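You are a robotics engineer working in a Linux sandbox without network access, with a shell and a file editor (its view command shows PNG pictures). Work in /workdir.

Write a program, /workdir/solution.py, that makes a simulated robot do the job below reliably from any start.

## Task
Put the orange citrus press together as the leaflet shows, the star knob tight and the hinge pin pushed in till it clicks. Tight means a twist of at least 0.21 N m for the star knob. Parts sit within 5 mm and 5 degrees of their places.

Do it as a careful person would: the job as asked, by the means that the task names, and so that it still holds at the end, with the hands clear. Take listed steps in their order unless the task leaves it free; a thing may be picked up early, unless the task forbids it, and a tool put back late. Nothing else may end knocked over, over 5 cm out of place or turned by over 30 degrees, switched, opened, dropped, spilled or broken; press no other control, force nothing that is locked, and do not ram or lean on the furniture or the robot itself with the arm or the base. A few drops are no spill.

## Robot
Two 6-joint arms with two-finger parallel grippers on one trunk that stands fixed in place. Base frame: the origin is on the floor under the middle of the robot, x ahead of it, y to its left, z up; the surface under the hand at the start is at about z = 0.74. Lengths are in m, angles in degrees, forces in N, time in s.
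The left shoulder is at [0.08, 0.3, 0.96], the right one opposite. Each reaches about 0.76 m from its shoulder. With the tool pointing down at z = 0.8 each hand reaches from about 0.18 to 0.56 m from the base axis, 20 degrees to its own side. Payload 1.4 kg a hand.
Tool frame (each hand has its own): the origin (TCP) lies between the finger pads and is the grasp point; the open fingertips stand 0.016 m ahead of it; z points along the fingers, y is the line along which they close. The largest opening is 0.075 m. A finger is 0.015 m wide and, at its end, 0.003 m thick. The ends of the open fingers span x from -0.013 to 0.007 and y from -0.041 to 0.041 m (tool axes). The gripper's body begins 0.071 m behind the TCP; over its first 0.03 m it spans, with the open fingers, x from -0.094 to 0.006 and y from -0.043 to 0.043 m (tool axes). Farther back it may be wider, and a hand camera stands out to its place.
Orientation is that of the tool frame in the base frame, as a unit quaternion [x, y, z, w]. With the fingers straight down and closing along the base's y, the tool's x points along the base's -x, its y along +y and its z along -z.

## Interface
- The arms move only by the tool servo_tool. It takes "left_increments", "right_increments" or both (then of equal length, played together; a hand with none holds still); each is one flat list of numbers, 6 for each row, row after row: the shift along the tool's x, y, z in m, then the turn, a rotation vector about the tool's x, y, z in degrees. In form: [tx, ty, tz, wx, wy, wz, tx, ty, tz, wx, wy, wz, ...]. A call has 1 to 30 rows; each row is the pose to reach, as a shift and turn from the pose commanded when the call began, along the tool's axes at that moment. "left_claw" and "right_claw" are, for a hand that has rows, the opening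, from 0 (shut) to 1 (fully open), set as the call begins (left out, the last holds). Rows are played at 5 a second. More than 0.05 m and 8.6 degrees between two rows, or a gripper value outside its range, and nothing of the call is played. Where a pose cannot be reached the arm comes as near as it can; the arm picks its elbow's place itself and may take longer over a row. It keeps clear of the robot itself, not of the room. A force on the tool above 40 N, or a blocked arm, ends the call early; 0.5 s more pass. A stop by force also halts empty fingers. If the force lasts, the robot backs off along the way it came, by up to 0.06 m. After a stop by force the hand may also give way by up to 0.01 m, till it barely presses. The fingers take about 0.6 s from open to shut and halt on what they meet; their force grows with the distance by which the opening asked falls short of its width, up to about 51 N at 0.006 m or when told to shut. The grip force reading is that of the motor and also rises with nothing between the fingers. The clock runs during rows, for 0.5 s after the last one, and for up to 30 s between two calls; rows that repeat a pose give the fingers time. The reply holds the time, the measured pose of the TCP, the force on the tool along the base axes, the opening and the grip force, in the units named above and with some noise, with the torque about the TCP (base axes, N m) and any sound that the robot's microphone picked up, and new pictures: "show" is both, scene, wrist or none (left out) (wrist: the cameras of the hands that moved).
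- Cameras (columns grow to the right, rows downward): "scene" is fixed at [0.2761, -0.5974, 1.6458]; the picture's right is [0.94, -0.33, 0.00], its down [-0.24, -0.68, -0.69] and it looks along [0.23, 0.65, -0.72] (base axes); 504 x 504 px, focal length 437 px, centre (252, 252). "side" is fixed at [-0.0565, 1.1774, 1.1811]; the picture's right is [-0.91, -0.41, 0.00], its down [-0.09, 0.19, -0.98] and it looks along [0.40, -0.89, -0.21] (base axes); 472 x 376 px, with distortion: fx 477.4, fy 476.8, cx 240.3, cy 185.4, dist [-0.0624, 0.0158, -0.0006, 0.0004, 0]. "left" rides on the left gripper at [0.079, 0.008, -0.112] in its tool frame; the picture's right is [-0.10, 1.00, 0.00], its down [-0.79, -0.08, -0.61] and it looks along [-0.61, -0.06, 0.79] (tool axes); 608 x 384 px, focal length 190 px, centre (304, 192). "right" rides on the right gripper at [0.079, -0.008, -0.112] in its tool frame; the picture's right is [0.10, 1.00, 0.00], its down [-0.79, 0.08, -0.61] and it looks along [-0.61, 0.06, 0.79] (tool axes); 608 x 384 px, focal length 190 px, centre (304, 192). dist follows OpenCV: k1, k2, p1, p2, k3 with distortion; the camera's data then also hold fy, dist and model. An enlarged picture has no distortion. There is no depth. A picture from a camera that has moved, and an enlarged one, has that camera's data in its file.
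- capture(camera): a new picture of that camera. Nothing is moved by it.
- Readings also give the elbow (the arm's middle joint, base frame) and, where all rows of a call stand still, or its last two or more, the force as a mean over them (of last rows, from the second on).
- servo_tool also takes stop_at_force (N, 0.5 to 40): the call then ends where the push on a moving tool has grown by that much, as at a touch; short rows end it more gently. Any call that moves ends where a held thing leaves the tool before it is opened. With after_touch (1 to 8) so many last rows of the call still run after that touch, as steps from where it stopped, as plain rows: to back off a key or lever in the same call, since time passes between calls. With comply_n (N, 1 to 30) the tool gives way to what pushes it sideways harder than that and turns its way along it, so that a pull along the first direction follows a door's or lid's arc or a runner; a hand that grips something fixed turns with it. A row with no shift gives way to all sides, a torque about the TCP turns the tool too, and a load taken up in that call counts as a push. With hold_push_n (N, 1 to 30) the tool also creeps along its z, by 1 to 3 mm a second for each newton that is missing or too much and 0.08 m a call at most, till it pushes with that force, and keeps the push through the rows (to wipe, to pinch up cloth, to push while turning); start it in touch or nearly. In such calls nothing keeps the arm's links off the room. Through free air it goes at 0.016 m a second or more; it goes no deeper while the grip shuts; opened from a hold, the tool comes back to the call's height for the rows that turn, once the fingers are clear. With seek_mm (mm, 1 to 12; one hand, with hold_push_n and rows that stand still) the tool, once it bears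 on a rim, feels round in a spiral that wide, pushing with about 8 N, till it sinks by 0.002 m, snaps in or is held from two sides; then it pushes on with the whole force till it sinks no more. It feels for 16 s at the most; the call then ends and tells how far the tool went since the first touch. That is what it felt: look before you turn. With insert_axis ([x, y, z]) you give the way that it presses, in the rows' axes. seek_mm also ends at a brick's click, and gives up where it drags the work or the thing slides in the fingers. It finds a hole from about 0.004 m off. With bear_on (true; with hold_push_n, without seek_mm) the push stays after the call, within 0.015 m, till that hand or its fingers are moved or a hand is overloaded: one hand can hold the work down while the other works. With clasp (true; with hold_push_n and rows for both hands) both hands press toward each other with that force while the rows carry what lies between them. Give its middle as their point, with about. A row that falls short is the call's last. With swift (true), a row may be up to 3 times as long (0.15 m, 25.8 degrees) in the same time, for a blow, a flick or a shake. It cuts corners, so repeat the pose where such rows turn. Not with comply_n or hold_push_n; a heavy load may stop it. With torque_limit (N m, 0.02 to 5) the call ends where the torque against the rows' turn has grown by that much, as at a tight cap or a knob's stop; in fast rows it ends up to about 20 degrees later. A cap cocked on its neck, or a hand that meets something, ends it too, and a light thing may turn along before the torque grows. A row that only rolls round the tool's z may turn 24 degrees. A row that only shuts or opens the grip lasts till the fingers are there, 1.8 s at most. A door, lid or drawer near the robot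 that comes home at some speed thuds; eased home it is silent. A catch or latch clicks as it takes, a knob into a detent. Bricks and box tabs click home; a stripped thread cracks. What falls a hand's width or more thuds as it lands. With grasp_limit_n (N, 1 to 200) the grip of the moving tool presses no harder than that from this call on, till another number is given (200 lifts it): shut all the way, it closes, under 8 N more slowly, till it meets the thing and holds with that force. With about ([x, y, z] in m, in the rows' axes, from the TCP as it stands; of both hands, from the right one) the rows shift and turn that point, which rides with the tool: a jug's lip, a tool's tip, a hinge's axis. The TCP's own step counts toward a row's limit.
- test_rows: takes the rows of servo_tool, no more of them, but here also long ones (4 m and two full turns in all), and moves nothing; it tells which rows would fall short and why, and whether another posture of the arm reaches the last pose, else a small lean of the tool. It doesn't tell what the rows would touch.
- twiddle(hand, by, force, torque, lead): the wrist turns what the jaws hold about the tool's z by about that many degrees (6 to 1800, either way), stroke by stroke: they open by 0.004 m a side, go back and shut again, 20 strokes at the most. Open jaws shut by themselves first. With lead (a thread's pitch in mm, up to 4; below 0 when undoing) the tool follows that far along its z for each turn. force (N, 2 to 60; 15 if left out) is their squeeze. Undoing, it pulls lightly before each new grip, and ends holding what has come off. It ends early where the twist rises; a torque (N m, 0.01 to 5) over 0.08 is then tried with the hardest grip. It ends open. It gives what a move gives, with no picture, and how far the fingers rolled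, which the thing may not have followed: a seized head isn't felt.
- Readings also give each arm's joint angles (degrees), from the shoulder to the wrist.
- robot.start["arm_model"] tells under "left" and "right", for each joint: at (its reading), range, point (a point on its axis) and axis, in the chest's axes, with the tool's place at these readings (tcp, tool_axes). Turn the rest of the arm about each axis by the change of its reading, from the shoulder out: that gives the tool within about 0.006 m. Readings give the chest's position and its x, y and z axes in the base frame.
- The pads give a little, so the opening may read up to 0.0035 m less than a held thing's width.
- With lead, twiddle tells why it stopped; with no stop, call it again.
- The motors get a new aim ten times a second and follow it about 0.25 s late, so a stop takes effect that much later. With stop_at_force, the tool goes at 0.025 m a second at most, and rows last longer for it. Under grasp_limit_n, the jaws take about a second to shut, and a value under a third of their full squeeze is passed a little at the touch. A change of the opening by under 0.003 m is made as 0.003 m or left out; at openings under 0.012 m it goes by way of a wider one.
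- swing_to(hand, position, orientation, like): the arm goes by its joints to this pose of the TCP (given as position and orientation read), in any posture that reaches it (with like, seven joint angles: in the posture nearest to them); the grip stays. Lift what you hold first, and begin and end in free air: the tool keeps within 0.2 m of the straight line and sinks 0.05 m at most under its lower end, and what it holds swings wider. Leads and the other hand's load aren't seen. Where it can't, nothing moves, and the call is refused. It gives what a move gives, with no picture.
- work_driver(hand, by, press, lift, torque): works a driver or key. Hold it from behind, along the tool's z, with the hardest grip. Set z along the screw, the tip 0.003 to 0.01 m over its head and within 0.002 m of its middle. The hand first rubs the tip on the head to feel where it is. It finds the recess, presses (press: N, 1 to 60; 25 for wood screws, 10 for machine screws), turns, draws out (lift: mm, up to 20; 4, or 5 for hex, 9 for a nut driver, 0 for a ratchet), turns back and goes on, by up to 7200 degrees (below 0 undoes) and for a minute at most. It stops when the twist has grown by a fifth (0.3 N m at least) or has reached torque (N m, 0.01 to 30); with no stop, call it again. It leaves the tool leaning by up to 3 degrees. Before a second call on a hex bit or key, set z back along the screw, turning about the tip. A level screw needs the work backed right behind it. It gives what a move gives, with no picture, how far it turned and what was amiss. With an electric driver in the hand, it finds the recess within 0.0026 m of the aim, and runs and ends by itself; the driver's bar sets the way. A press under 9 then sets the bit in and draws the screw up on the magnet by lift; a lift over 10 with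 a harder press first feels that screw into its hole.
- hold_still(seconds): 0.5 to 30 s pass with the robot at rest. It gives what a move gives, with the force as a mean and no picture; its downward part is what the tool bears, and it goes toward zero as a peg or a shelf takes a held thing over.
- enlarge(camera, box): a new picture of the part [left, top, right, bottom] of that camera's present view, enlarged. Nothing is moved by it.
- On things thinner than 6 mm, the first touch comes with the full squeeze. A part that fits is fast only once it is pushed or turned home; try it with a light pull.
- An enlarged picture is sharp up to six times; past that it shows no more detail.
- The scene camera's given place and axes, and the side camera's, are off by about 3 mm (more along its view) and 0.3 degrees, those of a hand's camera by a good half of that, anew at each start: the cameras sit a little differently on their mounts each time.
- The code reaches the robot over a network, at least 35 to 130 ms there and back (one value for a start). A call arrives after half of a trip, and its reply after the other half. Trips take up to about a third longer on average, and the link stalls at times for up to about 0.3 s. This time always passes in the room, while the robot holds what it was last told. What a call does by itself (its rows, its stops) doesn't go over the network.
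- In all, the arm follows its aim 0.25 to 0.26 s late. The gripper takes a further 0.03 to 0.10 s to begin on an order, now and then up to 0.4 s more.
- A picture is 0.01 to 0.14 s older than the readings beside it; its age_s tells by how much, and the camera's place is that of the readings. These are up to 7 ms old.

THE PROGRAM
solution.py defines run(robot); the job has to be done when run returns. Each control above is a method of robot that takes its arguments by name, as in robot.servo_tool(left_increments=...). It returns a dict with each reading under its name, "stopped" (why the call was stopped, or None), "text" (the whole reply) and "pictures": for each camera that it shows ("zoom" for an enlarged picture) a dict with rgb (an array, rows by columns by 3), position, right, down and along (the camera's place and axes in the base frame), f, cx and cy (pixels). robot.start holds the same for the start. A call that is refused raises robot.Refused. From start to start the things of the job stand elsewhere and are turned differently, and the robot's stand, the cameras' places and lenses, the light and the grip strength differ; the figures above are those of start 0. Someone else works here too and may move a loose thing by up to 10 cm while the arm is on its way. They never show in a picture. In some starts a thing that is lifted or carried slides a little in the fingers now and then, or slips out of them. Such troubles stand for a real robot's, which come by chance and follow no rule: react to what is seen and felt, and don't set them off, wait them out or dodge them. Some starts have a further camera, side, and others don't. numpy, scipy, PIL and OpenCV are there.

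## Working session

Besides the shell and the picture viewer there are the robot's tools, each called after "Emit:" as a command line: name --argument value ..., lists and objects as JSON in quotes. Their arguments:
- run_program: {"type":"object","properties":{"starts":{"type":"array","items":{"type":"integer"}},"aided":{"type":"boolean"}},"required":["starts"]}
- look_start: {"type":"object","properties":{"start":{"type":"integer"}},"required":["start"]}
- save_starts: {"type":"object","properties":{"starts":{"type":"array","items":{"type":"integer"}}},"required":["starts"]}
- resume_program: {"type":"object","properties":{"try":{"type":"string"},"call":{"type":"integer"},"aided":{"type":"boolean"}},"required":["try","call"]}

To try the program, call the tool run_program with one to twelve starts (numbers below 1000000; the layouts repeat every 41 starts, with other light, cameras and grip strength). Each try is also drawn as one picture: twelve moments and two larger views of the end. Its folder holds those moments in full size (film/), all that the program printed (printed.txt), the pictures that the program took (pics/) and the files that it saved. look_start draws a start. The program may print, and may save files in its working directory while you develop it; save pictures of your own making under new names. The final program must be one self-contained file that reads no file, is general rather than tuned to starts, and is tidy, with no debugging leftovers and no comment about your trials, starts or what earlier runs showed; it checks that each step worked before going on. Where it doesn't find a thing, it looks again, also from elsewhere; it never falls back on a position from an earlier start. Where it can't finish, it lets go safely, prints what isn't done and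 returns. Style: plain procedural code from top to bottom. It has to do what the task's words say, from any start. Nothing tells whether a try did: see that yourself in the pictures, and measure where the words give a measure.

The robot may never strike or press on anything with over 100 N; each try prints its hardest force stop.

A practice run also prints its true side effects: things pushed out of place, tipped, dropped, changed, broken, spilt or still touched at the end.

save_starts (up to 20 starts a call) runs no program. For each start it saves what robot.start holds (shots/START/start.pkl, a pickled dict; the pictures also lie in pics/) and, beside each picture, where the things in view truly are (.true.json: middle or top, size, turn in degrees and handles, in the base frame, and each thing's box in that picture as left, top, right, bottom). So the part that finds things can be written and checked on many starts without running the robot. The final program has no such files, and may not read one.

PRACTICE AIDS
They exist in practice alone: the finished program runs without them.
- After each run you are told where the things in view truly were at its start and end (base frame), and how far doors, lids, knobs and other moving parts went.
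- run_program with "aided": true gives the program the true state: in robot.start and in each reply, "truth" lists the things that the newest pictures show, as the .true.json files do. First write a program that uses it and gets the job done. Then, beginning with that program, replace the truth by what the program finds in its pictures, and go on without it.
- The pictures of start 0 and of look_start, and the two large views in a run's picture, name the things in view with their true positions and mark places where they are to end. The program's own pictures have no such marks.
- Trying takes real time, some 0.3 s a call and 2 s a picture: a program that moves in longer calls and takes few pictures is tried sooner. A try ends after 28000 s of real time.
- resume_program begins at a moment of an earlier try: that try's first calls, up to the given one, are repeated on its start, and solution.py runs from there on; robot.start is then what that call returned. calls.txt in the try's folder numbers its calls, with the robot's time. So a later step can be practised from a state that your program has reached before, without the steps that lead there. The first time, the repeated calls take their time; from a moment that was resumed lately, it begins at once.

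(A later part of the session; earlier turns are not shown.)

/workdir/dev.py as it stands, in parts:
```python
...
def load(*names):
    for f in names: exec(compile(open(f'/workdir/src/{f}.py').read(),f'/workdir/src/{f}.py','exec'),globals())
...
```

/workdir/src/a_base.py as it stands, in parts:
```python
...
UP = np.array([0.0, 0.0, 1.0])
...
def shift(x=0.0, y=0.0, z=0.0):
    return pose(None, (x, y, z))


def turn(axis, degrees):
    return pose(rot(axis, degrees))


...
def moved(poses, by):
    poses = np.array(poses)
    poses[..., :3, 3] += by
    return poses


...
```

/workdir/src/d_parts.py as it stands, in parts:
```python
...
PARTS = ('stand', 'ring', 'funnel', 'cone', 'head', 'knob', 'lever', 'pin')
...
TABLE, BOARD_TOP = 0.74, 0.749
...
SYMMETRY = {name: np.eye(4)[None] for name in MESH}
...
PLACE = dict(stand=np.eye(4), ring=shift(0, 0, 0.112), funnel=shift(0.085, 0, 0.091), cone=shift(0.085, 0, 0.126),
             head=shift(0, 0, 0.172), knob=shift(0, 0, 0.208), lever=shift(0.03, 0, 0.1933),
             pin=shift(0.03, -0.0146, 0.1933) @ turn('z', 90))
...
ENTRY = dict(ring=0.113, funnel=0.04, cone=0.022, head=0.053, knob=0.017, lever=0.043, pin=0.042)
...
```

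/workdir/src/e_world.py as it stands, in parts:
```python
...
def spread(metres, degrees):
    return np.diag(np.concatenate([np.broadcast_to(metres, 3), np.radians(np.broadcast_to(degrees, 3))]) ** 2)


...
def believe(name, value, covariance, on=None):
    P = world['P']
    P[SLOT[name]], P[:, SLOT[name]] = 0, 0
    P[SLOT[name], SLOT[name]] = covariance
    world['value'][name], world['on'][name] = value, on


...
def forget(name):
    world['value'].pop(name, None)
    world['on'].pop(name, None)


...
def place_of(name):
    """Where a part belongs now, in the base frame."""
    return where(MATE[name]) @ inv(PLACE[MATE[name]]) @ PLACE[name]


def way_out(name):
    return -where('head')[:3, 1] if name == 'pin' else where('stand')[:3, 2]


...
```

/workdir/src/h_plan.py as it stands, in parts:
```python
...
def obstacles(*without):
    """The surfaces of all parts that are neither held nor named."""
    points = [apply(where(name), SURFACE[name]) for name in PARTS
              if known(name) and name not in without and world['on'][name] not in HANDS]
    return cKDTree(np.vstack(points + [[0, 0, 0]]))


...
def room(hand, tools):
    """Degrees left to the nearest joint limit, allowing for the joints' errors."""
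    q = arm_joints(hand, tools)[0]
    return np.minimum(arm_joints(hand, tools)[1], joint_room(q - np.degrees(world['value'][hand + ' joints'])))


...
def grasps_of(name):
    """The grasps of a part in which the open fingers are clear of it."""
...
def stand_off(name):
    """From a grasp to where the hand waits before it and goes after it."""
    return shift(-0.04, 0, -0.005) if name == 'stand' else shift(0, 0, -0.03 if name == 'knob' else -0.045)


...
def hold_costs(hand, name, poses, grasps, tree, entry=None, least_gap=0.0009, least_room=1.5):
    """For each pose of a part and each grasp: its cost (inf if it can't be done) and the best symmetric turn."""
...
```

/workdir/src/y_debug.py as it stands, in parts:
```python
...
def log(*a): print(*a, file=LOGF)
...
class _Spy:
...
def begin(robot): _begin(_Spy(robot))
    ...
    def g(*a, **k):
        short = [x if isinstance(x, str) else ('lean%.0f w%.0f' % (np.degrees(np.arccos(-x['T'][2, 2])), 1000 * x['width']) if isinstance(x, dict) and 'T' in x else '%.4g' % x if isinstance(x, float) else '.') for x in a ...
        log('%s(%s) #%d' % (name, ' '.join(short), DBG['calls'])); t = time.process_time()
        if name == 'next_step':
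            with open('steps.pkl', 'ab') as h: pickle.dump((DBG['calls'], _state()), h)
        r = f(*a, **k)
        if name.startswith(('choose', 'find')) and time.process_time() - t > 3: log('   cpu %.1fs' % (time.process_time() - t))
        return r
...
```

Emit:
run_program --starts '[14,6,22,11,3,21,10,36]' --aided true

```text
start 14: the program ran to its end; ended at 123 s after 140 calls; force stops 0; side effects: none; picture: runs/013_start14/film.png
truly, at the start (base frame, m): citrus press stand middle [0.288, 0.218, 0.85], turned 157.0 degrees; ring arm middle [0.319, -0.021, 0.767], turned -91.0 degrees; juice funnel middle [0.474, -0.205, 0.774], turned 87.0 degrees; reamer cone middle [0.246, -0.215, 0.769], turned -158.0 degrees; fork head middle [0.225, 0.043, 0.767], turned -91.0 degrees; press lever middle [0.433, -0.039, 0.786], turned -91.0 degrees; star knob middle [0.217, -0.089, 0.76], turned -167.0 degrees; hinge pin middle [0.218, -0.044, 0.759], turned -91.0 degrees; parts board middle [0.332, -0.092, 0.744], turned -91.0 degrees; candied ginger tin middle [0.36, 0.358, 0.753], turned -105.0 degrees; dried pineapple packet middle [0.25, 0.355, 0.753], turned -82.0 degrees; berry bar middle [0.465, 0.35, 0.75], turned -96.0 degrees; lamp post middle [0.481, 0.448, 0.835], turned -90.0 degrees; kale marker middle [0.365, 0.475, 0.775], turned -90.0 degrees; chard marker middle [0.315, 0.475, 0.775], turned -90.0 degrees; basil marker middle [0.415, 0.475, 0.775], turned -90.0 degrees
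truly, at the end (base frame, m): citrus press stand middle [0.322, 0.212, 0.85], turned 68.0 degrees; ring arm middle [0.319, -0.021, 0.767], turned -91.0 degrees; juice funnel middle [0.474, -0.205, 0.774], turned 87.0 degrees; reamer cone middle [0.246, -0.215, 0.769], turned -158.0 degrees; fork head middle [0.225, 0.043, 0.767], turned -91.0 degrees; press lever middle [0.433, -0.039, 0.786], turned -91.0 degrees; star knob middle [0.217, -0.089, 0.76], turned -167.0 degrees; hinge pin middle [0.218, -0.044, 0.759], turned -91.0 degrees; candied ginger tin middle [0.36, 0.358, 0.753], turned -105.0 degrees; dried pineapple packet middle [0.25, 0.355, 0.753], turned -82.0 degrees; parts board middle [0.332, -0.092, 0.744], turned -91.0 degrees; berry bar middle [0.465, 0.35, 0.75], turned -96.0 degrees; lamp post middle [0.481, 0.448, 0.835], turned -90.0 degrees; filler cap middle [0.23, 0.44, 0.749], turned -90.0 degrees; leaflet middle [0.688, 0.228, 0.873], turned -99.0 degrees; chard marker middle [0.315, 0.475, 0.775], turned -90.0 degrees

start 6: the program ran to its end; ended at 79 s after 77 calls; force stops 0; side effects: none; picture: runs/013_start6/film.png
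truly, at the start (base frame, m): citrus press stand middle [0.455, 0.22, 0.85], turned -174.0 degrees; ring arm middle [0.433, 0.025, 0.767], turned -91.0 degrees; juice funnel middle [0.57, -0.179, 0.774], turned 178.0 degrees; reamer cone middle [0.446, -0.179, 0.769], turned -66.0 degrees; fork head middle [0.339, 0.088, 0.767], turned -91.0 degrees; press lever middle [0.548, 0.007, 0.786], turned -91.0 degrees; star knob middle [0.322, -0.136, 0.76], turned -107.0 degrees; hinge pin middle [0.333, 0.0, 0.759], turned -91.0 degrees; parts board middle [0.447, -0.047, 0.744], turned -91.0 degrees; dried pineapple packet middle [0.35, 0.405, 0.753], turned -82.0 degrees; vent cap middle [0.47, -0.275, 0.75], turned -90.0 degrees; candied ginger tin middle [0.46, 0.408, 0.753], turned -105.0 degrees; filler cap middle [0.33, 0.49, 0.749], turned -90.0 degrees; berry bar middle [0.565, 0.4, 0.75], turned -96.0 degrees; chard marker middle [0.415, 0.525, 0.775], turned -90.0 degrees
truly, at the end (base frame, m): citrus press stand middle [0.349, 0.251, 0.85], turned 1.0 degrees; ring arm middle [0.433, 0.025, 0.767], turned -91.0 degrees; juice funnel middle [0.57, -0.179, 0.774], turned 178.0 degrees; reamer cone middle [0.446, -0.179, 0.769], turned -66.0 degrees; fork head middle [0.339, 0.088, 0.767], turned -91.0 degrees; press lever middle [0.548, 0.007, 0.786], turned -91.0 degrees; star knob middle [0.322, -0.136, 0.76], turned -107.0 degrees; hinge pin middle [0.333, 0.0, 0.759], turned -91.0 degrees; dried pineapple packet middle [0.35, 0.405, 0.753], turned -82.0 degrees; candied ginger tin middle [0.46, 0.408, 0.753], turned -105.0 degrees; filler cap middle [0.33, 0.49, 0.749], turned -90.0 degrees; parts board middle [0.447, -0.047, 0.744], turned -91.0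 degrees; chard marker middle [0.415, 0.525, 0.775], turned -90.0 degrees; berry bar middle [0.565, 0.4, 0.75], turned -96.0 degrees; kale marker middle [0.465, 0.525, 0.775], turned -90.0 degrees; level float middle [0.325, 0.565, 0.781], turned -90.0 degrees

start 22: the program ran to its end; ended at 127 s after 142 calls; force stops 0; side effects: none; picture: runs/013_start22/film.png
truly, at the start (base frame, m): citrus press stand middle [0.484, 0.227, 0.85], turned 159.0 degrees; ring arm middle [0.441, 0.001, 0.767], turned -90.0 degrees; juice funnel middle [0.545, -0.19, 0.774], turned -90.0 degrees; reamer cone middle [0.419, -0.194, 0.769], turned 112.0 degrees; fork head middle [0.346, 0.063, 0.767], turned -90.0 degrees; press lever middle [0.556, -0.015, 0.786], turned -90.0 degrees; star knob middle [0.306, -0.186, 0.76], turned 98.0 degrees; hinge pin middle [0.341, -0.025, 0.759], turned -90.0 degrees; parts board middle [0.456, -0.07, 0.744], turned -90.0 degrees; dried pineapple packet middle [0.35, 0.355, 0.753], turned -82.0 degrees; candied ginger tin middle [0.46, 0.358, 0.753], turned -105.0 degrees; filler cap middle [0.33, 0.44, 0.749], turned -90.0 degrees; vent cap middle [0.47, -0.325, 0.75], turned -90.0 degrees; chard marker middle [0.415, 0.475, 0.775], turned -90.0 degrees; berry bar middle [0.565, 0.35, 0.75], turned -96.0 degrees; kale marker middle [0.465, 0.475, 0.775], turned -90.0 degrees
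truly, at the end (base frame, m): citrus press stand middle [0.36, 0.231, 0.85], turned 2.0 degrees; ring arm middle [0.441, 0.001, 0.767], turned -90.0 degrees; juice funnel middle [0.545, -0.19, 0.774], turned -90.0 degrees; reamer cone middle [0.419, -0.194, 0.769], turned 112.0 degrees; fork head middle [0.346, 0.063, 0.767], turned -90.0 degrees; press lever middle [0.556, -0.015, 0.786], turned -90.0 degrees; star knob middle [0.306, -0.186, 0.76], turned 98.0 degrees; hinge pin middle [0.341, -0.025, 0.759], turned -90.0 degrees; dried pineapple packet middle [0.35, 0.355, 0.753], turned -82.0 degrees; candied ginger tin middle [0.46, 0.358, 0.753], turned -105.0 degrees; filler cap middle [0.33, 0.44, 0.749], turned -90.0 degrees; chard marker middle [0.415, 0.475, 0.775], turned -90.0 degrees; berry bar middle [0.565, 0.35, 0.75], turned -96.0 degrees; parts board middle [0.456, -0.07, 0.744], turned -90.0 degrees; kale marker middle [0.465, 0.475, 0.775], turned -90.0 degrees; level float middle [0.325, 0.515, 0.781], turned -90.0 degrees

start 11: the program ran to its end; ended at 61 s after 66 calls; force stops 0; side effects: none; picture: runs/013_start11/film.png
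truly, at the start (base frame, m): citrus press stand middle [0.515, 0.265, 0.85], turned -94.0 degrees; ring arm middle [0.486, 0.035, 0.767], turned -86.0 degrees; juice funnel middle [0.659, -0.225, 0.769], turned -103.0 degrees; reamer cone middle [0.486, -0.16, 0.769], turned -13.0 degrees; fork head middle [0.387, 0.09, 0.767], turned -86.0 degrees; press lever middle [0.64, 0.048, 0.786], turned 58.0 degrees; star knob middle [0.377, -0.167, 0.76], turned 85.0 degrees; hinge pin middle [0.387, 0.002, 0.759], turned -86.0 degrees; drying tray middle [0.422, -0.44, 0.756], turned -90.0 degrees; dried pineapple packet middle [0.4, 0.405, 0.753], turned -82.0 degrees; parts board middle [0.505, -0.035, 0.744], turned -86.0 degrees; vent cap middle [0.52, -0.275, 0.75], turned -90.0 degrees; dryer lid middle [0.418, -0.71, 0.758], turned -90.0 degrees; candied ginger tin middle [0.51, 0.408, 0.753], turned -105.0 degrees; drying tray middle [0.617, -0.44, 0.756], turned -90.0 degrees; filler cap middle [0.38, 0.49, 0.749], turned -90.0 degrees
truly, at the end (base frame, m): citrus press stand middle [0.392, 0.259, 0.85], turned 1.0 degrees; ring arm middle [0.486, 0.035, 0.767], turned -86.0 degrees; juice funnel middle [0.659, -0.225, 0.769], turned -103.0 degrees; reamer cone middle [0.486, -0.16, 0.769], turned -13.0 degrees; fork head middle [0.387, 0.09, 0.767], turned -86.0 degrees; press lever middle [0.64, 0.048, 0.786], turned 58.0 degrees; star knob middle [0.377, -0.167, 0.76], turned 85.0 degrees; hinge pin middle [0.387, 0.002, 0.759], turned -86.0 degrees; dried pineapple packet middle [0.4, 0.405, 0.753], turned -82.0 degrees; filler cap middle [0.38, 0.49, 0.749], turned -90.0 degrees; candied ginger tin middle [0.51, 0.408, 0.753], turned -105.0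 degrees; chard marker middle [0.465, 0.525, 0.775], turned -90.0 degrees; level float middle [0.375, 0.565, 0.781], turned -90.0 degrees; kale marker middle [0.515, 0.525, 0.775], turned -90.0 degrees; berry bar middle [0.615, 0.4, 0.75], turned -96.0 degrees; basil marker middle [0.565, 0.525, 0.775], turned -90.0 degrees

start 3: the program ran to its end; ended at 86 s after 94 calls; force stops 0; side effects: none; picture: runs/013_start3/film.png
truly, at the start (base frame, m): citrus press stand middle [0.462, 0.109, 0.85], turned 40.0 degrees; ring arm middle [0.495, -0.119, 0.767], turned -90.0 degrees; juice funnel middle [0.647, -0.316, 0.774], turned 83.0 degrees; reamer cone middle [0.464, -0.33, 0.769], turned -17.0 degrees; fork head middle [0.4, -0.057, 0.767], turned -90.0 degrees; press lever middle [0.61, -0.134, 0.786], turned -90.0 degrees; star knob middle [0.454, -0.236, 0.76], turned -32.0 degrees; hinge pin middle [0.395, -0.145, 0.759], turned -90.0 degrees; dried pineapple packet middle [0.4, 0.255, 0.753], turned -82.0 degrees; parts board middle [0.51, -0.19, 0.744], turned -90.0 degrees; filler cap middle [0.38, 0.34, 0.749], turned -90.0 degrees; candied ginger tin middle [0.51, 0.258, 0.753], turned -105.0 degrees; chard marker middle [0.465, 0.375, 0.775], turned -90.0 degrees; level float middle [0.375, 0.415, 0.781], turned -90.0 degrees; vent cap middle [0.52, -0.425, 0.75], turned -90.0 degrees; kale marker middle [0.515, 0.375, 0.775], turned -90.0 degrees
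truly, at the end (base frame, m): citrus press stand middle [0.395, 0.101, 0.85], turned -2.0 degrees; ring arm middle [0.495, -0.119, 0.767], turned -90.0 degrees; juice funnel middle [0.647, -0.316, 0.774], turned 83.0 degrees; reamer cone middle [0.464, -0.33, 0.769], turned -17.0 degrees; fork head middle [0.4, -0.057, 0.767], turned -90.0 degrees; press lever middle [0.61, -0.134, 0.786], turned -90.0 degrees; star knob middle [0.454, -0.236, 0.76], turned -32.0 degrees; hinge pin middle [0.395, -0.145, 0.759], turned -90.0 degrees; dried pineapple packet middle [0.4, 0.255, 0.753], turned -82.0 degrees; candied ginger tin middle [0.51, 0.258, 0.753], turned -105.0 degrees; filler cap middle [0.38, 0.34, 0.749], turned -90.0 degrees; parts board middle [0.51, -0.19, 0.744], turned -90.0 degrees; chard marker middle [0.465, 0.375, 0.775], turned -90.0 degrees; berry bar middle [0.615, 0.25, 0.75], turned -96.0 degrees; kale marker middle [0.515, 0.375, 0.775], turned -90.0 degrees; level float middle [0.375, 0.415, 0.781], turned -90.0 degrees

start 21: the program ran to its end; ended at 54 s after 49 calls; force stops 0; side effects: none; picture: runs/013_start21/film.png
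truly, at the start (base frame, m): citrus press stand middle [0.423, 0.186, 0.85], turned 3.0 degrees; ring arm middle [0.379, -0.034, 0.767], turned -88.0 degrees; juice funnel middle [0.576, -0.216, 0.769], turned 129.0 degrees; reamer cone middle [0.322, -0.219, 0.769], turned 19.0 degrees; fork head middle [0.281, 0.023, 0.767], turned -88.0 degrees; press lever middle [0.517, -0.035, 0.786], turned -112.0 degrees; star knob middle [0.26, -0.131, 0.76], turned -173.0 degrees; hinge pin middle [0.28, -0.064, 0.759], turned -88.0 degrees; dried pineapple packet middle [0.3, 0.305, 0.753], turned -82.0 degrees; candied ginger tin middle [0.41, 0.308, 0.753], turned -105.0 degrees; parts board middle [0.396, -0.105, 0.744], turned -88.0 degrees; filler cap middle [0.28, 0.39, 0.749], turned -90.0 degrees; chard marker middle [0.365, 0.425, 0.775], turned -90.0 degrees; berry bar middle [0.515, 0.3, 0.75], turned -96.0 degrees; kale marker middle [0.415, 0.425, 0.775], turned -90.0 degrees; lamp post middle [0.531, 0.398, 0.835], turned -90.0 degrees
truly, at the end (base frame, m): citrus press stand middle [0.351, 0.186, 0.85], turned -1.0 degrees; ring arm middle [0.379, -0.034, 0.767], turned -88.0 degrees; juice funnel middle [0.576, -0.216, 0.769], turned 129.0 degrees; reamer cone middle [0.322, -0.219, 0.769], turned 19.0 degrees; fork head middle [0.281, 0.023, 0.767], turned -88.0 degrees; press lever middle [0.517, -0.035, 0.786], turned -112.0 degrees; star knob middle [0.26, -0.131, 0.76], turned -173.0 degrees; hinge pin middle [0.28, -0.064, 0.759], turned -88.0 degrees; dried pineapple packet middle [0.3, 0.305, 0.753], turned -82.0 degrees; candied ginger tin middle [0.41, 0.308, 0.753], turned -105.0 degrees; filler cap middle [0.28, 0.39, 0.749], turned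 -90.0 degrees; chard marker middle [0.365, 0.425, 0.775], turned -90.0 degrees; berry bar middle [0.515, 0.3, 0.75], turned -96.0 degrees; parts board middle [0.396, -0.105, 0.744], turned -88.0 degrees; kale marker middle [0.415, 0.425, 0.775], turned -90.0 degrees; lamp post middle [0.531, 0.398, 0.835], turned -90.0 degrees

start 10: the program ran to its end; ended at 117 s after 138 calls; force stops 0; side effects: none; picture: runs/013_start10/film.png
truly, at the start (base frame, m): citrus press stand middle [0.472, 0.248, 0.85], turned -175.0 degrees; ring arm middle [0.43, -0.015, 0.767], turned -85.0 degrees; juice funnel middle [0.598, -0.204, 0.774], turned -66.0 degrees; reamer cone middle [0.409, -0.183, 0.769], turned -71.0 degrees; fork head middle [0.329, 0.038, 0.767], turned -85.0 degrees; press lever middle [0.545, -0.02, 0.786], turned -85.0 degrees; star knob middle [0.31, -0.174, 0.76], turned -104.0 degrees; hinge pin middle [0.332, -0.05, 0.759], turned -85.0 degrees; dried pineapple packet middle [0.35, 0.355, 0.753], turned -82.0 degrees; parts board middle [0.451, -0.084, 0.744], turned -85.0 degrees; candied ginger tin middle [0.46, 0.358, 0.753], turned -105.0 degrees; filler cap middle [0.33, 0.44, 0.749], turned -90.0 degrees; vent cap middle [0.47, -0.325, 0.75], turned -90.0 degrees; chard marker middle [0.415, 0.475, 0.775], turned -90.0 degrees; berry bar middle [0.565, 0.35, 0.75], turned -96.0 degrees; kale marker middle [0.465, 0.475, 0.775], turned -90.0 degrees
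truly, at the end (base frame, m): citrus press stand middle [0.463, 0.255, 0.85], turned -166.0 degrees; ring arm middle [0.43, -0.015, 0.767], turned -85.0 degrees; juice funnel middle [0.598, -0.204, 0.774], turned -66.0 degrees; reamer cone middle [0.409, -0.183, 0.769], turned -71.0 degrees; fork head middle [0.329, 0.038, 0.767], turned -85.0 degrees; press lever middle [0.545, -0.02, 0.786], turned -85.0 degrees; star knob middle [0.31, -0.174, 0.76], turned -104.0 degrees; hinge pin middle [0.332, -0.05, 0.759], turned -85.0 degrees; lamp post middle [0.581, 0.448, 0.835], turned -90.0 degrees; candied ginger tin middle [0.46, 0.358, 0.753], turned -105.0 degrees; berry bar middle [0.565, 0.35, 0.75], turned -96.0 degrees; lamp post middle [0.581, 0.502, 0.835], turned -90.0 degrees; basil marker middle [0.515, 0.475, 0.775], turned -90.0 degrees; kale marker middle [0.465, 0.475, 0.775], turned -90.0 degrees; dried pineapple packet middle [0.35, 0.355, 0.753], turned -82.0 degrees; parts holder middle [0.5, 0.475, 0.758], turned -90.0 degrees

start 36: the program ran to its end; ended at 63 s after 69 calls; force stops 0; side effects: none; picture: runs/013_start36/film.png
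truly, at the start (base frame, m): citrus press stand middle [0.521, 0.213, 0.85], turned 44.0 degrees; ring arm middle [0.517, -0.025, 0.767], turned -93.0 degrees; juice funnel middle [0.684, -0.285, 0.769], turned 50.0 degrees; reamer cone middle [0.409, -0.238, 0.769], turned 31.0 degrees; fork head middle [0.426, 0.042, 0.767], turned -93.0 degrees; press lever middle [0.631, -0.047, 0.786], turned -93.0 degrees; star knob middle [0.515, -0.15, 0.76], turned -83.0 degrees; hinge pin middle [0.416, -0.045, 0.759], turned -93.0 degrees; drying tray middle [0.422, -0.49, 0.756], turned -90.0 degrees; vent cap middle [0.52, -0.325, 0.75], turned -90.0 degrees; dried pineapple packet middle [0.4, 0.355, 0.753], turned -82.0 degrees; dryer lid middle [0.418, -0.76, 0.758], turned -90.0 degrees; drying tray middle [0.617, -0.49, 0.756], turned -90.0 degrees; parts board middle [0.528, -0.097, 0.744], turned -93.0 degrees
truly, at the end (base frame, m): citrus press stand middle [0.407, 0.198, 0.85], turned 0.0 degrees; ring arm middle [0.517, -0.025, 0.767], turned -93.0 degrees; juice funnel middle [0.684, -0.285, 0.769], turned 50.0 degrees; reamer cone middle [0.409, -0.238, 0.769], turned 31.0 degrees; fork head middle [0.426, 0.042, 0.767], turned -93.0 degrees; press lever middle [0.631, -0.047, 0.786], turned -93.0 degrees; star knob middle [0.515, -0.15, 0.76], turned -83.0 degrees; hinge pin middle [0.416, -0.045, 0.759], turned -93.0 degrees; dried pineapple packet middle [0.4, 0.355, 0.753], turned -82.0 degrees; candied ginger tin middle [0.51, 0.358, 0.753], turned -105.0 degrees; filler cap middle [0.38, 0.44, 0.749], turned -90.0 degrees; chard marker middle [0.465, 0.475, 0.775], turned -90.0 degrees; parts board middle [0.528, -0.097, 0.744], turned -93.0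 degrees; berry bar middle [0.615, 0.35, 0.75], turned -96.0 degrees; kale marker middle [0.515, 0.475, 0.775], turned -90.0 degrees; level float middle [0.375, 0.515, 0.781], turned -90.0 degrees
```

```bash
cd /workdir; cat > dr.sh <<'E'
#!/bin/bash
grep -E "^take|s l n. on|drag|TROUBLE|STOP|NO " runs/$1/log.txt | awk '/^take/{f=1} f' | awk '/s l n/{sub(/ +$/,""); printf "%s", $0; next} {print}' | sed 's/ s l n. on  off//; s/  */ /g' | cut -c1-150 | head -${2:-40}
E
chmod +x dr.sh; ./dr.sh 013_start10 28; ./dr.sh 013_start14 32;  ./dr.sh 013_start6 26
```

```text
take(left stand lean0 w20) #26
 #35 s l n3 on w=0 off [ 0.2 -0.7 0.8] 0.2 F[-2 1 0] w20.1 #36 [-0. -0.6 -1.6] 0.2 F[-11 0 -7] w20.1 drag [58. 0.2 1.1] [-0.1 -0.2 -0.1] grip [127.2 1
 #38 [-0.6 6.1 -1.8] 1.1 F[9 4 2] w20.1 drag [58. -9.4 1.7] [-0.6 -0.1 -0.2] grip [127.2 127.2 -0.8]
 #40 [-0.7 14.6 -3.3] 3.6 F[ 5 7 -1] w20.1 drag [ 57.4 -18.5 3.4] [-2.5 0.1 -1.1] grip [127.1 127.2 -0.9]
 #42 [-1. 19. -5.6] 5.7 F[-7 8 -7] w20.1 drag [ 57.4 -17.4 3.7] [-2.7 -0. -1.3] grip [126.8 127.1 -1. ]
 #44 [-0.8 21.6 -6.9] 7.2 F[ 5 6 -1] w20.1 drag [ 57.8 -17.2 3.9] [-2.9 -0.1 -1.1] grip [126. 126.6 -1.1]
 #46 [-0.8 23.6 -8.7] 8.2 F[10 8 0] w20.4 drag [ 56.9 -16.8 4.3] [-3. -0. -1.] grip [125.5 126.2 -0.6]
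 #48 [ -1.1 25.5 -10.7] 8.4 F[ 5 7 -2] w20.4 drag [ 57.6 -17. 4.9] [-3.2 0.1 -0.4] grip [124.8 125.5 0.9]
 #50 [ -2.8 11. -11.7] 4.5 F[ 2 1 -13] w20.1 m55 #51 l stand NO sc0.20 ev6 su2 co0.86 len1043 d[-0.4 0.3 -0.8][0.2 0.2 0.1] 0.1s
 drag [58.2 -3.7 4. ] [-1.1 0.7 1.1] grip [126. 126.1 2.6]
 #52 [-1.5 3.2 0. ] 0.9 F[9 0 5] w20.1 drag [59. -2.5 0.4] [ 0. -0.1 0.5] grip [126.4 126.1 1.4]
 #54 s l n3 on w=40 off [-1.7 1.4 0.5] 0.4 F[ 4 -1 2] w39.8take(left stand lean30 w20) #56
 #63 s l n3 on w=0 off [-0.1 -0.9 2.7] 0.1 F[-5 0 0] w20.1 #64 [-0.2 -0.9 0. ] 0.2 F[-11 -1 -3] w20.1 drag [57.7 2.5 0.4] [ 0. -0. -0.2] grip [110.3 1
 #66 [-0.5 4.3 -0.8] 1.0 F[9 8 1] w20.1 drag [57.2 -7.7 1.2] [-0.7 0.2 -0.4] grip [110.3 110.3 29.6]
 #68 [-1.1 9.4 -2.8] 2.8 F[ 6 10 5] w20.1 drag [ 57.4 -18.2 3.2] [-3.5 0. -0.5] grip [108.9 109.3 30.4]
 #70 [-0.9 11.6 -5.1] 4.2 F[7 9 6] w20.1 m69 #71 l stand NO sc0.38 ev-9 su42 co0.99 len724 d[ 0.3 -3.3 -0.3][-1.1 -0.1 -2.1] 0.1s
 drag [ 57.4 -18.3 3.8] [-4.1 0. -0.4] grip [107.5 107.9 32.2]
 #72 [-0.9 10.6 -7.2] 3.9 F[-2 6 1] w20.1 m71 #73 l stand NO sc0.09 ev-10 su0 co0.68 len725 d[ 0. -0.4 -0.5][ 0.3 -0. -0. ] 0.1s
 drag [ 57.7 -18.1 3.9] [-5.1 -0.1 -0.6] grip [103.7 105.2 35. ]
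 #74 [-0.5 10.2 -9.7] 4.8 F[3 5 0] w20.4 m73 #75 l stand NO sc0.13 ev-5 su2 co0.83 len639 d[ 0.5 -0.3 0.9][-0.3 -0.1 0.1] 0.1s
 drag [ 57.6 -18.1 4.1] [-5. 0. -0.3] grip [101.2 103. 37.4]
 #76 [ -0.7 11.5 -12.1] 5.7 F[ 1 5 -1] w20.4 m75 #77 l stand NO sc0.17 ev2 su1 co0.82 len612 d[ 0.4 -0.1 0.3][-0.2 -0.1 -0.1] 0.1s
 drag [ 57.7 -18. 3.8] [-4.4 0. -0.2] grip [ 99.5 101.4 39. ]
 #78 [ -2.3 8.5 -16.1] 5.3 F[ 0 2 -7] w20.1 m77 #79 l stand NO sc0.15 ev-1 su1 co0.84 len554 d[-0.1 0.2 -1.9][0.4 0.1 0.2] 0.1s
 drag [59.3 -2.8 1.3] [0.2 0. 1.6] grip [102.8 103.3 38.2]
 #80 [-0.6 2.3 -0.5] 0.5 F[ 3 4 -2] w20.1 drag [58. -1.7 -0.4] [0.1 0. 0.4] grip [103. 103.6 38. ]
 #82 s l n3 on w=40 off [-0.7 3.3 -1.1] 0.5 F[ 0 0 -1] w40.1take(left stand lean20 w20) #84
 #89 s l n3 on w=0 off [-0.2 0.2 0.4] 0.4 F[1 2 0] w20.1 #90 [-0.8 0.5 -1.8] 0.5 F[-5 -1 -5] w20.1 drag [57.8 -0.5 0.5] [ 0. 0. -0.2] grip [116.5 116.
take(left stand lean0 w20) #20
 #27 s l n3 on w=0 off [-0.6 0.2 0.8] 0.2 F[4 0 0] w19.9 #28 [-0.9 0.1 -1.7] 0.4 F[ 0 0 -4] w19.9 drag [57.8 1. 0.6] [-0.2 0.1 -0. ] grip [-127.2 -127
 #30 [-1.4 6.8 -2.4] 2.0 F[-5 6 -6] w19.9 drag [ 61.8 -11.1 1.9] [-1.3 -0.2 -0.8] grip [-127. -127.1 0.2]
 #32 [ 3.4 14.1 -2.3] 4.3 F[-2 8 -2] w19.9 drag [ 60.6 -17.7 3.5] [-2.7 -0.5 0.8] grip [-126.8 -127.1 0.2]
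 #34 [ 6.6 18.2 -4. ] 6.3 F[ 1 6 -5] w19.9 drag [ 60.4 -17.6 4. ] [-2.9 -0.5 -0.2] grip [-126.7 -127.3 0.2]
 #36 [ 8.8 21.7 -5.3] 7.8 F[ 3 5 -3] w19.9 drag [ 60.1 -17.2 3.8] [-2.9 -0.4 -0.2] grip [-126.7 -127.3 0.1]
 #38 [ 9.9 24. -7.1] 8.8 F[ 1 6 -4] w19.9 drag [ 60.8 -16.2 4.2] [-2.8 -0.4 -0.3] grip [-126.7 -127.7 -0.3]
 #40 [ 9.8 25. -8.5] 8.9 F[-1 8 -8] w19.9 drag [ 60.6 -16.8 4.6] [-3.3 -0.4 -0.2] grip [126.1 127. 1.8]
 #42 [ 7.2 9.7 -10.2] 4.1 F[ -6 2 -23] w19.9 drag [54. -3.2 2.6] [-0.6 0.3 0.4] grip [126.2 127. 1.8]
 #44 [ 1.1 1.5 -0.4] 0.8 F[ 1 0 -4] w19.9 drag [58. -1.8 0.4] [-0.1 0. 0.3] grip [126.7 127.2 0.8]
 #46 s l n3 on w=40 off [-0.1 1.6 0.3] 0.5 F[-1 1 -1] w39.8take(left stand lean0 w20) #48
 #53 s l n3 on w=0 off [ 0.4 -0.5 -0.1] 0.2 F[ 2 1 -1] w19.9 #54 [-0.4 0.2 -2.4] 0.3 F[-6 1 -8] w19.9 drag [58.5 1.1 0.1] [ 0. 0.1 -0.3] grip [-126.9 
 #56 [-0.7 3.5 -2. ] 1.7 F[ 3 3 -2] w19.9 drag [61.4 -6.6 1.5] [-0.8 -0.4 -1.3] grip [-126.8 -127.2 0.2]
 #58 [-1.7 10.2 -3.4] 3.4 F[-1 6 -2] w19.9 drag [ 66. -11.8 3.2] [-1.8 -1. -0.6] grip [-126.8 -127.2 0.2]
 #60 [ 3.5 16.9 -4.6] 5.3 F[-5 9 -6] w19.9 drag [ 63.3 -18. 3.6] [-2.9 -0.7 1.1] grip [-126.7 -127.1 0.4]
 #62 [ 8.1 21. -5.7] 7.1 F[3 8 0] w19.9 drag [ 62. -18.4 3.9] [-2.8 -0.8 -0.3] grip [-126.7 -127.3 0.3]
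 #64 [10.9 23.9 -7.8] 8.4 F[ 4 7 -5] w19.9 drag [ 62.3 -17.7 4.3] [-2.8 -0.8 -0.5] grip [-126.6 -127.5 0.3]
 #66 [11.6 25.5 -9. ] 9.2 F[ 0 8 -8] w19.9 drag [ 63. -17.4 4.6] [-3. -0.9 -0.6] grip [126.5 127.6 0.4]
 #68 [11.4 26. -9.5] 9.4 F[-2 9 -8] w19.9 drag [ 63.5 -16.6 5. ] [-3.5 -0.9 -0.2] grip [125.8 126.6 2.2]
 #70 [ 6.6 8. -11.3] 3.8 F[ -3 2 -22] w19.9 drag [54. -0.6 1.9] [-0.3 0.4 0.2] grip [125.8 126.6 2.3]
 #72 [ 1.5 1.2 -1.2] 0.9 F[-3 1 -2] w19.9 drag [57.7 -1.3 -0.6] [ 0.3 0. -0.1] grip [126.4 127.2 0.8]
 #74 s l n3 on w=40 off [ 1.4 0.6 -0.7] 0.7 F[-3 0 -2] w39.8take(left stand lean10 w20) #76
 #81 s l n3 on w=0 off [ 0.2 -0.1 -0.2] 0.3 F[ 3 -1 0] w19.9 #82 [ 0.6 -0.2 -2.5] 0.5 F[ 1 0 -5] w19.9 drag [57.3 -0.1 0.3] [ 0.2 0.1 -0.1] grip [-121
 #84 [ 0.3 3.6 -3.2] 1.0 F[ -5 6 -10] w19.9 drag [61.7 -4.3 1.2] [-0.4 -0.3 -0.5] grip [-121.5 -122. 11. ]
 #86 [-0.2 9.2 -2.2] 2.5 F[-4 7 -7] w19.9 drag [66.6 -8.9 3.2] [-1.2 -1.3 -0.6] grip [-121.4 -122. 11. ]
 #88 [ 6.6 13.7 -2.2] 4.4 F[-1 8 -7] w19.9 drag [ 61.8 -16.2 3.7] [-2.6 -0.8 1.1] grip [-121.4 -122. 11.1]
 #90 [11.5 16.3 -3.1] 6.1 F[ 0 7 -7] w19.9 drag [ 61.4 -16.1 3.7] [-2.5 -0.7 0.5] grip [-121.4 -122. 11.1]
 #92 [15.2 18.5 -3.9] 7.2 F[ 6 6 -4] w19.9 drag [ 61.6 -15.7 3.6] [-2.4 -0.7 0.1] grip [-121.4 -122.1 11. ]
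 #94 [16.1 19.4 -5.2] 7.6 F[ -2 10 -11] w19.9 drag [ 62. -15.3 4.4] [-2.9 -0.8 -0.2] grip [-121.9 -122.9 10. ]
 #96 [15.9 19.9 -5.5] 7.8 F[ -2 10 -11] w19.9 drag [ 62.4 -14.7 4.4] [-3.2 -0.7 0.1] grip [-122.9 -123.7 8.3]
 #98 [ 7.1 6.6 -6.5] 2.6 F[ -4 3 -18] w19.9 drag [55.1 0.6 1.1] [ 0.2 0.2 -0.2] grip [-123. -123.8 8.1]
 #100 [ 2.3 1.1 -0.8] 0.5 F[ 0 3 -3] w19.9 drag [57.6 -2.6 -0.6] [ 0.2 -0. -0.2] grip [-122.5 -123.4 9. ]
take(left stand lean0 w20) #19
 #26 s l n3 on w=0 off [ 0.2 -0.5 0.3] 0.1 F[2 2 2] w19.8 #27 [ 0.6 -0.4 -2.3] 0.4 F[-8 0 -7] w19.8 drag [57.4 1.1 0.8] [ 0.1 -0.1 -0. ] grip [127.2 1
 #29 [ 1.5 -6.4 -1.8] 1.3 F[ 6 -4 0] w19.8 drag [58.7 10.8 2.2] [ 1.3 -0.1 0.2] grip [127.3 127.1 0.4]
 #31 [ 0.5 -15.6 -2.6] 3.7 F[ -8 -6 -13] w19.8 drag [60.2 21.4 4.7] [ 3.4 -0.2 -0.4] grip [-127.2 -126.5 0.2]
 #33 [ 0.5 -19.1 -1.8] 5.2 F[-10 -6 -12] w19.8 drag [60.1 20.2 5.4] [ 4.3 -0.5 -0.2] grip [-126.3 -125.3 2.6]
 #35 [ 0.4 -24.3 -2. ] 6.7 F[ 2 -7 -6] w19.8 drag [59.8 19.1 4.5] [ 3.2 -0.3 -0.4] grip [-125.8 -125. 3.3]
 #37 [ 2.2 -18.7 -4. ] 5.2 F[ -4 -5 -13] w19.8 m48 #38 l stand NO sc0.20 ev2 su6 co0.82 len1113 d[0. 2.9 2.3][0.6 0. 0.2] 0.1s
 drag [56.2 8.5 3.9] [ 2.5 -0.1 1.2] grip [-125. -123.4 6. ]
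 #39 [ 3.2 -12.9 -4.8] 4.2 F[ 4 -4 -9] w19.8 drag [57.7 -0.8 2.7] [ 0.2 -0.3 0.7] grip [-124.8 -123.1 6.4]
 #41 [ 2.2 -9.7 -5.8] 3.0 F[ -1 -2 -10] w19.8 drag [59.6 -1. 2.1] [-0.2 -0.3 0.3] grip [-124.5 -123.2 6.5]
 #43 [ 5.3 -7. -5.9] 5.4 F[ 8 -3 -7] w19.8 drag [55.9 1.5 1.9] [-0.1 -0.2 4.2] grip [-124.3 -123.1 7.4]
 #45 [ 5.7 -6.3 -6.4] 5.3 F[11 -4 -9] w19.8 drag [57.4 1.3 1.9] [ 0.3 -0.2 0.9] grip [-124.3 -123.1 7.2]
 #47 [ 3.3 -6.5 -7.1] 4.1 F[ 6 -4 -10] w19.8 drag [57.7 2. 1.5] [ 0.3 -0.1 -0.1] grip [-124.3 -123.2 7.3]
 #49 [ 2.1 -4.2 -7.4] 2.7 F[ -1 -1 -18] w19.8 drag [59.5 0.9 1.4] [ 0.5 -0.2 -1. ] grip [-124.1 -123.3 7.2]
 #51 [ 1.1 -5. -5.9] 2.9 F[ 4 -3 -13] w19.8 drag [56.6 2.3 0.7] [0.4 0. 0.7] grip [-124. -123.2 7.5]
 #53 [ 0.4 -2.8 -5.3] 2.0 F[ 5 0 -14] w19.8 drag [59.3 1.6 0.5] [ 0.5 -0.1 -0.9] grip [-124. -123.4 7.2]
 #55 [-1.5 -3.4 -5. ] 2.9 F[ 5 -2 -12] w19.8 drag [56.4 4. 0.3] [0.3 0.2 1.5] grip [-124.1 -123.4 7.2]
 #57 [-1.4 -3.7 -4.8] 3.6 F[ 4 -1 -12] w19.8 drag [56.5 2.3 0.2] [0.3 0.1 1.3] grip [-124.2 -123.4 7.1]
 #59 [-2.3 -1.7 -4.6] 3.2 F[ 5 -1 -14] w19.8 drag [58.2 2.5 0.2] [0.2 0.3 0.2] grip [-124.2 -123.4 7. ]
 #61 [-2.6 -2. -3.9] 2.7 F[ -2 2 -18] w19.8 drag [55.7 0.9 -0.4] [ 0.3 0.3 -0.5] grip [-124.2 -123.5 6.9]
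 #63 [-2.7 -4. -2.4] 3.9 F[ 6 -2 -7] w19.8 drag [55.9 -2.3 -0.3] [-0.7 0.3 2.1] grip [-124.2 -123.4 6.9]
 #65 [-1.5 -5.1 -3.5] 2.7 F[ 5 1 -14] w19.8 drag [56.7 -2.2 -0.6] [ 0.2 0.2 -0.6] grip [-124.2 -123.4 6.9]
 #67 [-3.2 -3.7 -3.2] 2.1 F[ -1 0 -13] w19.8 drag [55.3 0.9 -0.8] [ 0.1 0.4 -0.4] grip [-124.3 -123.3 7. ]
 #69 [-4.2 -3.9 -2.6] 2.3 F[ 2 0 -14] w19.8 drag [55.2 -0.5 -0.7] [-0.1 0.4 0.6] grip [-124.4 -123.1 7.2]
 #71 [-1.6 -2. -2.1] 1.3 F[ 6 2 -10] w19.8 drag [57.4 -0.5 -0.7] [-0.1 0.4 0. ] grip [-124.4 -123. 7.2]
 #73 [-0.1 -0.6 -0.6] 0.5 F[ 0 5 -4] w19.8 drag [57.4 -0. -1.2] [0.1 0.3 0.1] grip [-124.4 -123.1 7.1]
```

```bash
cd /workdir && cat > tmap.py <<'E'
import sys,pickle,numpy as np
G={}
import glob
src=''.join(open(f).read() for f in sorted(glob.glob('src/[a-w]_*.py')))
exec(src,G); globals().update(G)
class R: start=pickle.load(open('shots/1/start.pkl','rb'))
begin(R)
GR={n:[g for g in grasps_of(n) if g['fits']] for n in PARTS[1:]}
def worst(T):
    for n in PARTS: forget(n)
    believe('stand',T,spread(.001,1))
    out=[]
    for n in PARTS[1:]:
        if n=='pin': pass
        c=hold_costs('left',n,place_of(n)[None],GR[n],obstacles(n),ENTRY[n]*way_out(n),least_room=0)
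        k=c[0][0].argmin(); g=GR[n][k]
        tool=place_of(n)@SYMMETRY[n][c[1][0,k]]@g['T']
        st=np.array([tool,tool@stand_off(n),moved(tool,ENTRY[n]*way_out(n))])
        out.append(room('left',st).min() if np.isfinite(c[0][0,k]) else -9)
        believe(n,PLACE[n],spread(.001,1),'stand')
    sq=T@shift(.027,-.0137,.2158)@turn('y',180)
    out.append(room('left',np.array([sq,moved(sq,.045*UP)])).min())
    return np.array(out)
names='rfchklps'
for yaw in (-40,-20,0,20,40,60):
    print('yaw',yaw)
    for y in (.1,.2,.3):
        row=[]
        for x in (.2,.23,.26,.29,.32,.35,.38,.41):
            w=worst(shift(x,y,TABLE)@turn('z',yaw)); row.append('%3.0f%s'%(w.min(),names[w.argmin()]))
        print('  y',y,' '.join(row))
E
time python3 tmap.py
```

```text
yaw -40
  y 0.1  -9r  -9r  -9r  -9r  -9r  -9r -13s -32s
  y 0.2  -9r  -9r  -9r  -9r  -9r  -9r  -9r  -9r
  y 0.3  -9r  -9r  -9r  -9r  -9r  -9r  -9r  -9r
yaw -20
  y 0.1  -9r  -9r  -9r  -9r  -9r  -9r -16s -35s
  y 0.2  -9r  -9r  -9r  -9r  -9r  -9r  -9r  -9r
  y 0.3  -9r  -9r  -9r  -9r  -9r  -9r  -9r  -9r
yaw 0
  y 0.1  -9r  -9r  -9r  -9r  -9r  -9r -13s -33s
  y 0.2  -9r  -9r  -9r  -9r  -9r  -9r  -9r  -9r
  y 0.3  -9r  -9r  -9r  -9r  -9r  -9r  -9r  -9r
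yaw 20
  y 0.1  -9r  -9r  -9r  -9r  -9r  -9r  -9r -27s
  y 0.2  -9r  -9r  -9r  -9r  -9r  -9r  -9r  -9r
  y 0.3  -9r  -9r  -9r  -9r  -9r  -9r  -9r  -9r
yaw 40
  y 0.1  -9r  -9r  -9r  -9r  -9r  -9r  -9r -12s
  y 0.2  -9r  -9r  -9r  -9r  -9r  -9r  -9r  -9r
  y 0.3  -9r  -9r  -9r  -9r  -9r  -9r  -9r  -9r
yaw 60
  y 0.1  -9r  -9r  -9r  -9r  -9r  -9r  -9r  -9r
  y 0.2  -9r  -9r  -9r  -9r  -9r  -9r  -9r  -9r
  y 0.3  -9r  -9r  -9r  -9r  -9r  -9r  -9r  -9r
real	0m23.649s
user	0m23.695s
sys	0m0.076s
```

```bash
cd /workdir && sed -i "s/    believe('stand',T,spread(.001,1))/    believe('stand',T,spread(.001,1)); believe('board',shift(.45,T[1,3]-.296,TABLE),spread(.001,1))/" tmap.py && time python3 tmap.py
```

```text
yaw -40
  y 0.1   7s   6s   5s   3s  -0s  -5s -13s -32s
  y 0.2   7k   8s   8s   7s   6s   3s  -0s  -5s
  y 0.3   4p   7s   8s   8s   7s   6s   3s  -0s
yaw -20
  y 0.1   7s   6s   5s   3s  -1s  -5s -16s -35s
  y 0.2   7k   8s   8s   7s   5s   2s  -1s  -8s
  y 0.3  -9r   7k   8s   8s   7s   5s   2s  -3s
yaw 0
  y 0.1   7s   7s   5s   3s   0s  -4s -13s -33s
  y 0.2   7k   8s   8s   7s   5s   2s  -2s  -9s
  y 0.3  -9r   7k   8s   7s   6s   4s   1s  -5s
yaw 20
  y 0.1   8s   7s   6s   5s   2s  -2s  -8s -27s
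  y 0.2   6k   8s   8s   7s   6s   3s  -1s  -7s
  y 0.3  -9r   7k   8s   7s   6s   4s   1s  -5s
yaw 40
  y 0.1   8s   8s   7s   6p   3p   1s  -4s -12s
  y 0.2   6s   7k   8s   7s   6s   4s   1s  -4s
  y 0.3   5k   7k   8s   8s   7s   5s   2s  -3s
yaw 60
  y 0.1   7s   8s   8s   7p   4p  -9p  -9p  -9r
  y 0.2   5s   7s   8s   8s   7s   5p   3s  -1s
  y 0.3   5s   7s   8s   8s   7s   6s   3s  -1s
real	0m50.063s
user	0m50.157s
sys	0m0.080s
```

```bash
cd /workdir && python3 - <<'E'
s=open('tmap.py').read()
s=s[:s.index("names='rfchklps'")]+'''
np.set_printoptions(precision=0,suppress=True)
for x,y in ((.33,.11),(.35,.11),(.33,.14),(.35,.14)):
    for yaw in (-60,-30,0,30,50,70): print(x,y,yaw,worst(shift(x,y,TABLE)@turn('z',yaw)))
'''
exec(s)
E
```

```text
0.33 0.11 -60 [ 7. 37. 39. 39.  7. 24. 13.  1.]
0.33 0.11 -30 [ 7. 36. 38. 43.  8. 23. 25. -1.]
0.33 0.11 0 [ 7. 37. 40. 36.  7. 25. 29. -0.]
0.33 0.11 30 [ 8. 41. 40. 20.  8. 21. 24.  3.]
0.33 0.11 50 [ 8. 43. 44.  9.  7. 16.  3.  4.]
0.33 0.11 70 [ 8. 44. 48. 10.  8. 11.  4.  6.]
0.35 0.11 -60 [ 5. 34. 40. 39.  6. 21. 13. -2.]
0.35 0.11 -30 [ 4. 33. 36. 42.  7. 20. 26. -4.]
0.35 0.11 0 [ 5. 35. 41. 37.  6. 22. 30. -3.]
0.35 0.11 30 [ 6. 39. 38. 21.  7. 20. 28.  0.]
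0.35 0.11 50 [ 6. 42. 41.  9.  6. 15. -9.  3.]
0.35 0.11 70 [ 7. 44. 48.  9.  7. 10.  2.  5.]
0.33 0.14 -60 [ 9. 39. 38. 38.  8. 27. 14.  3.]
0.33 0.14 -30 [ 8. 38. 40. 42.  7. 26. 20.  2.]
0.33 0.14 0 [ 9. 39. 38. 37.  8. 27. 30.  2.]
0.33 0.14 30 [ 9. 42. 42. 23.  7. 23. 28.  4.]
0.33 0.14 50 [ 9. 44. 47. 11.  8. 18.  5.  5.]
0.33 0.14 70 [ 9. 44. 43. 10.  8. 12.  6.  7.]
0.35 0.14 -60 [ 7. 37. 36. 37.  7. 24. 15.  1.]
0.35 0.14 -30 [ 7. 36. 38. 43.  6. 23. 21. -1.]
0.35 0.14 0 [ 7. 37. 39. 38.  7. 24. 31. -1.]
0.35 0.14 30 [ 7. 40. 39. 24.  5. 22. 28.  2.]
0.35 0.14 50 [ 8. 43. 43. 11.  7. 18.  2.  4.]
0.35 0.14 70 [ 8. 44. 49.  9.  7. 11.  3.  6.]
```

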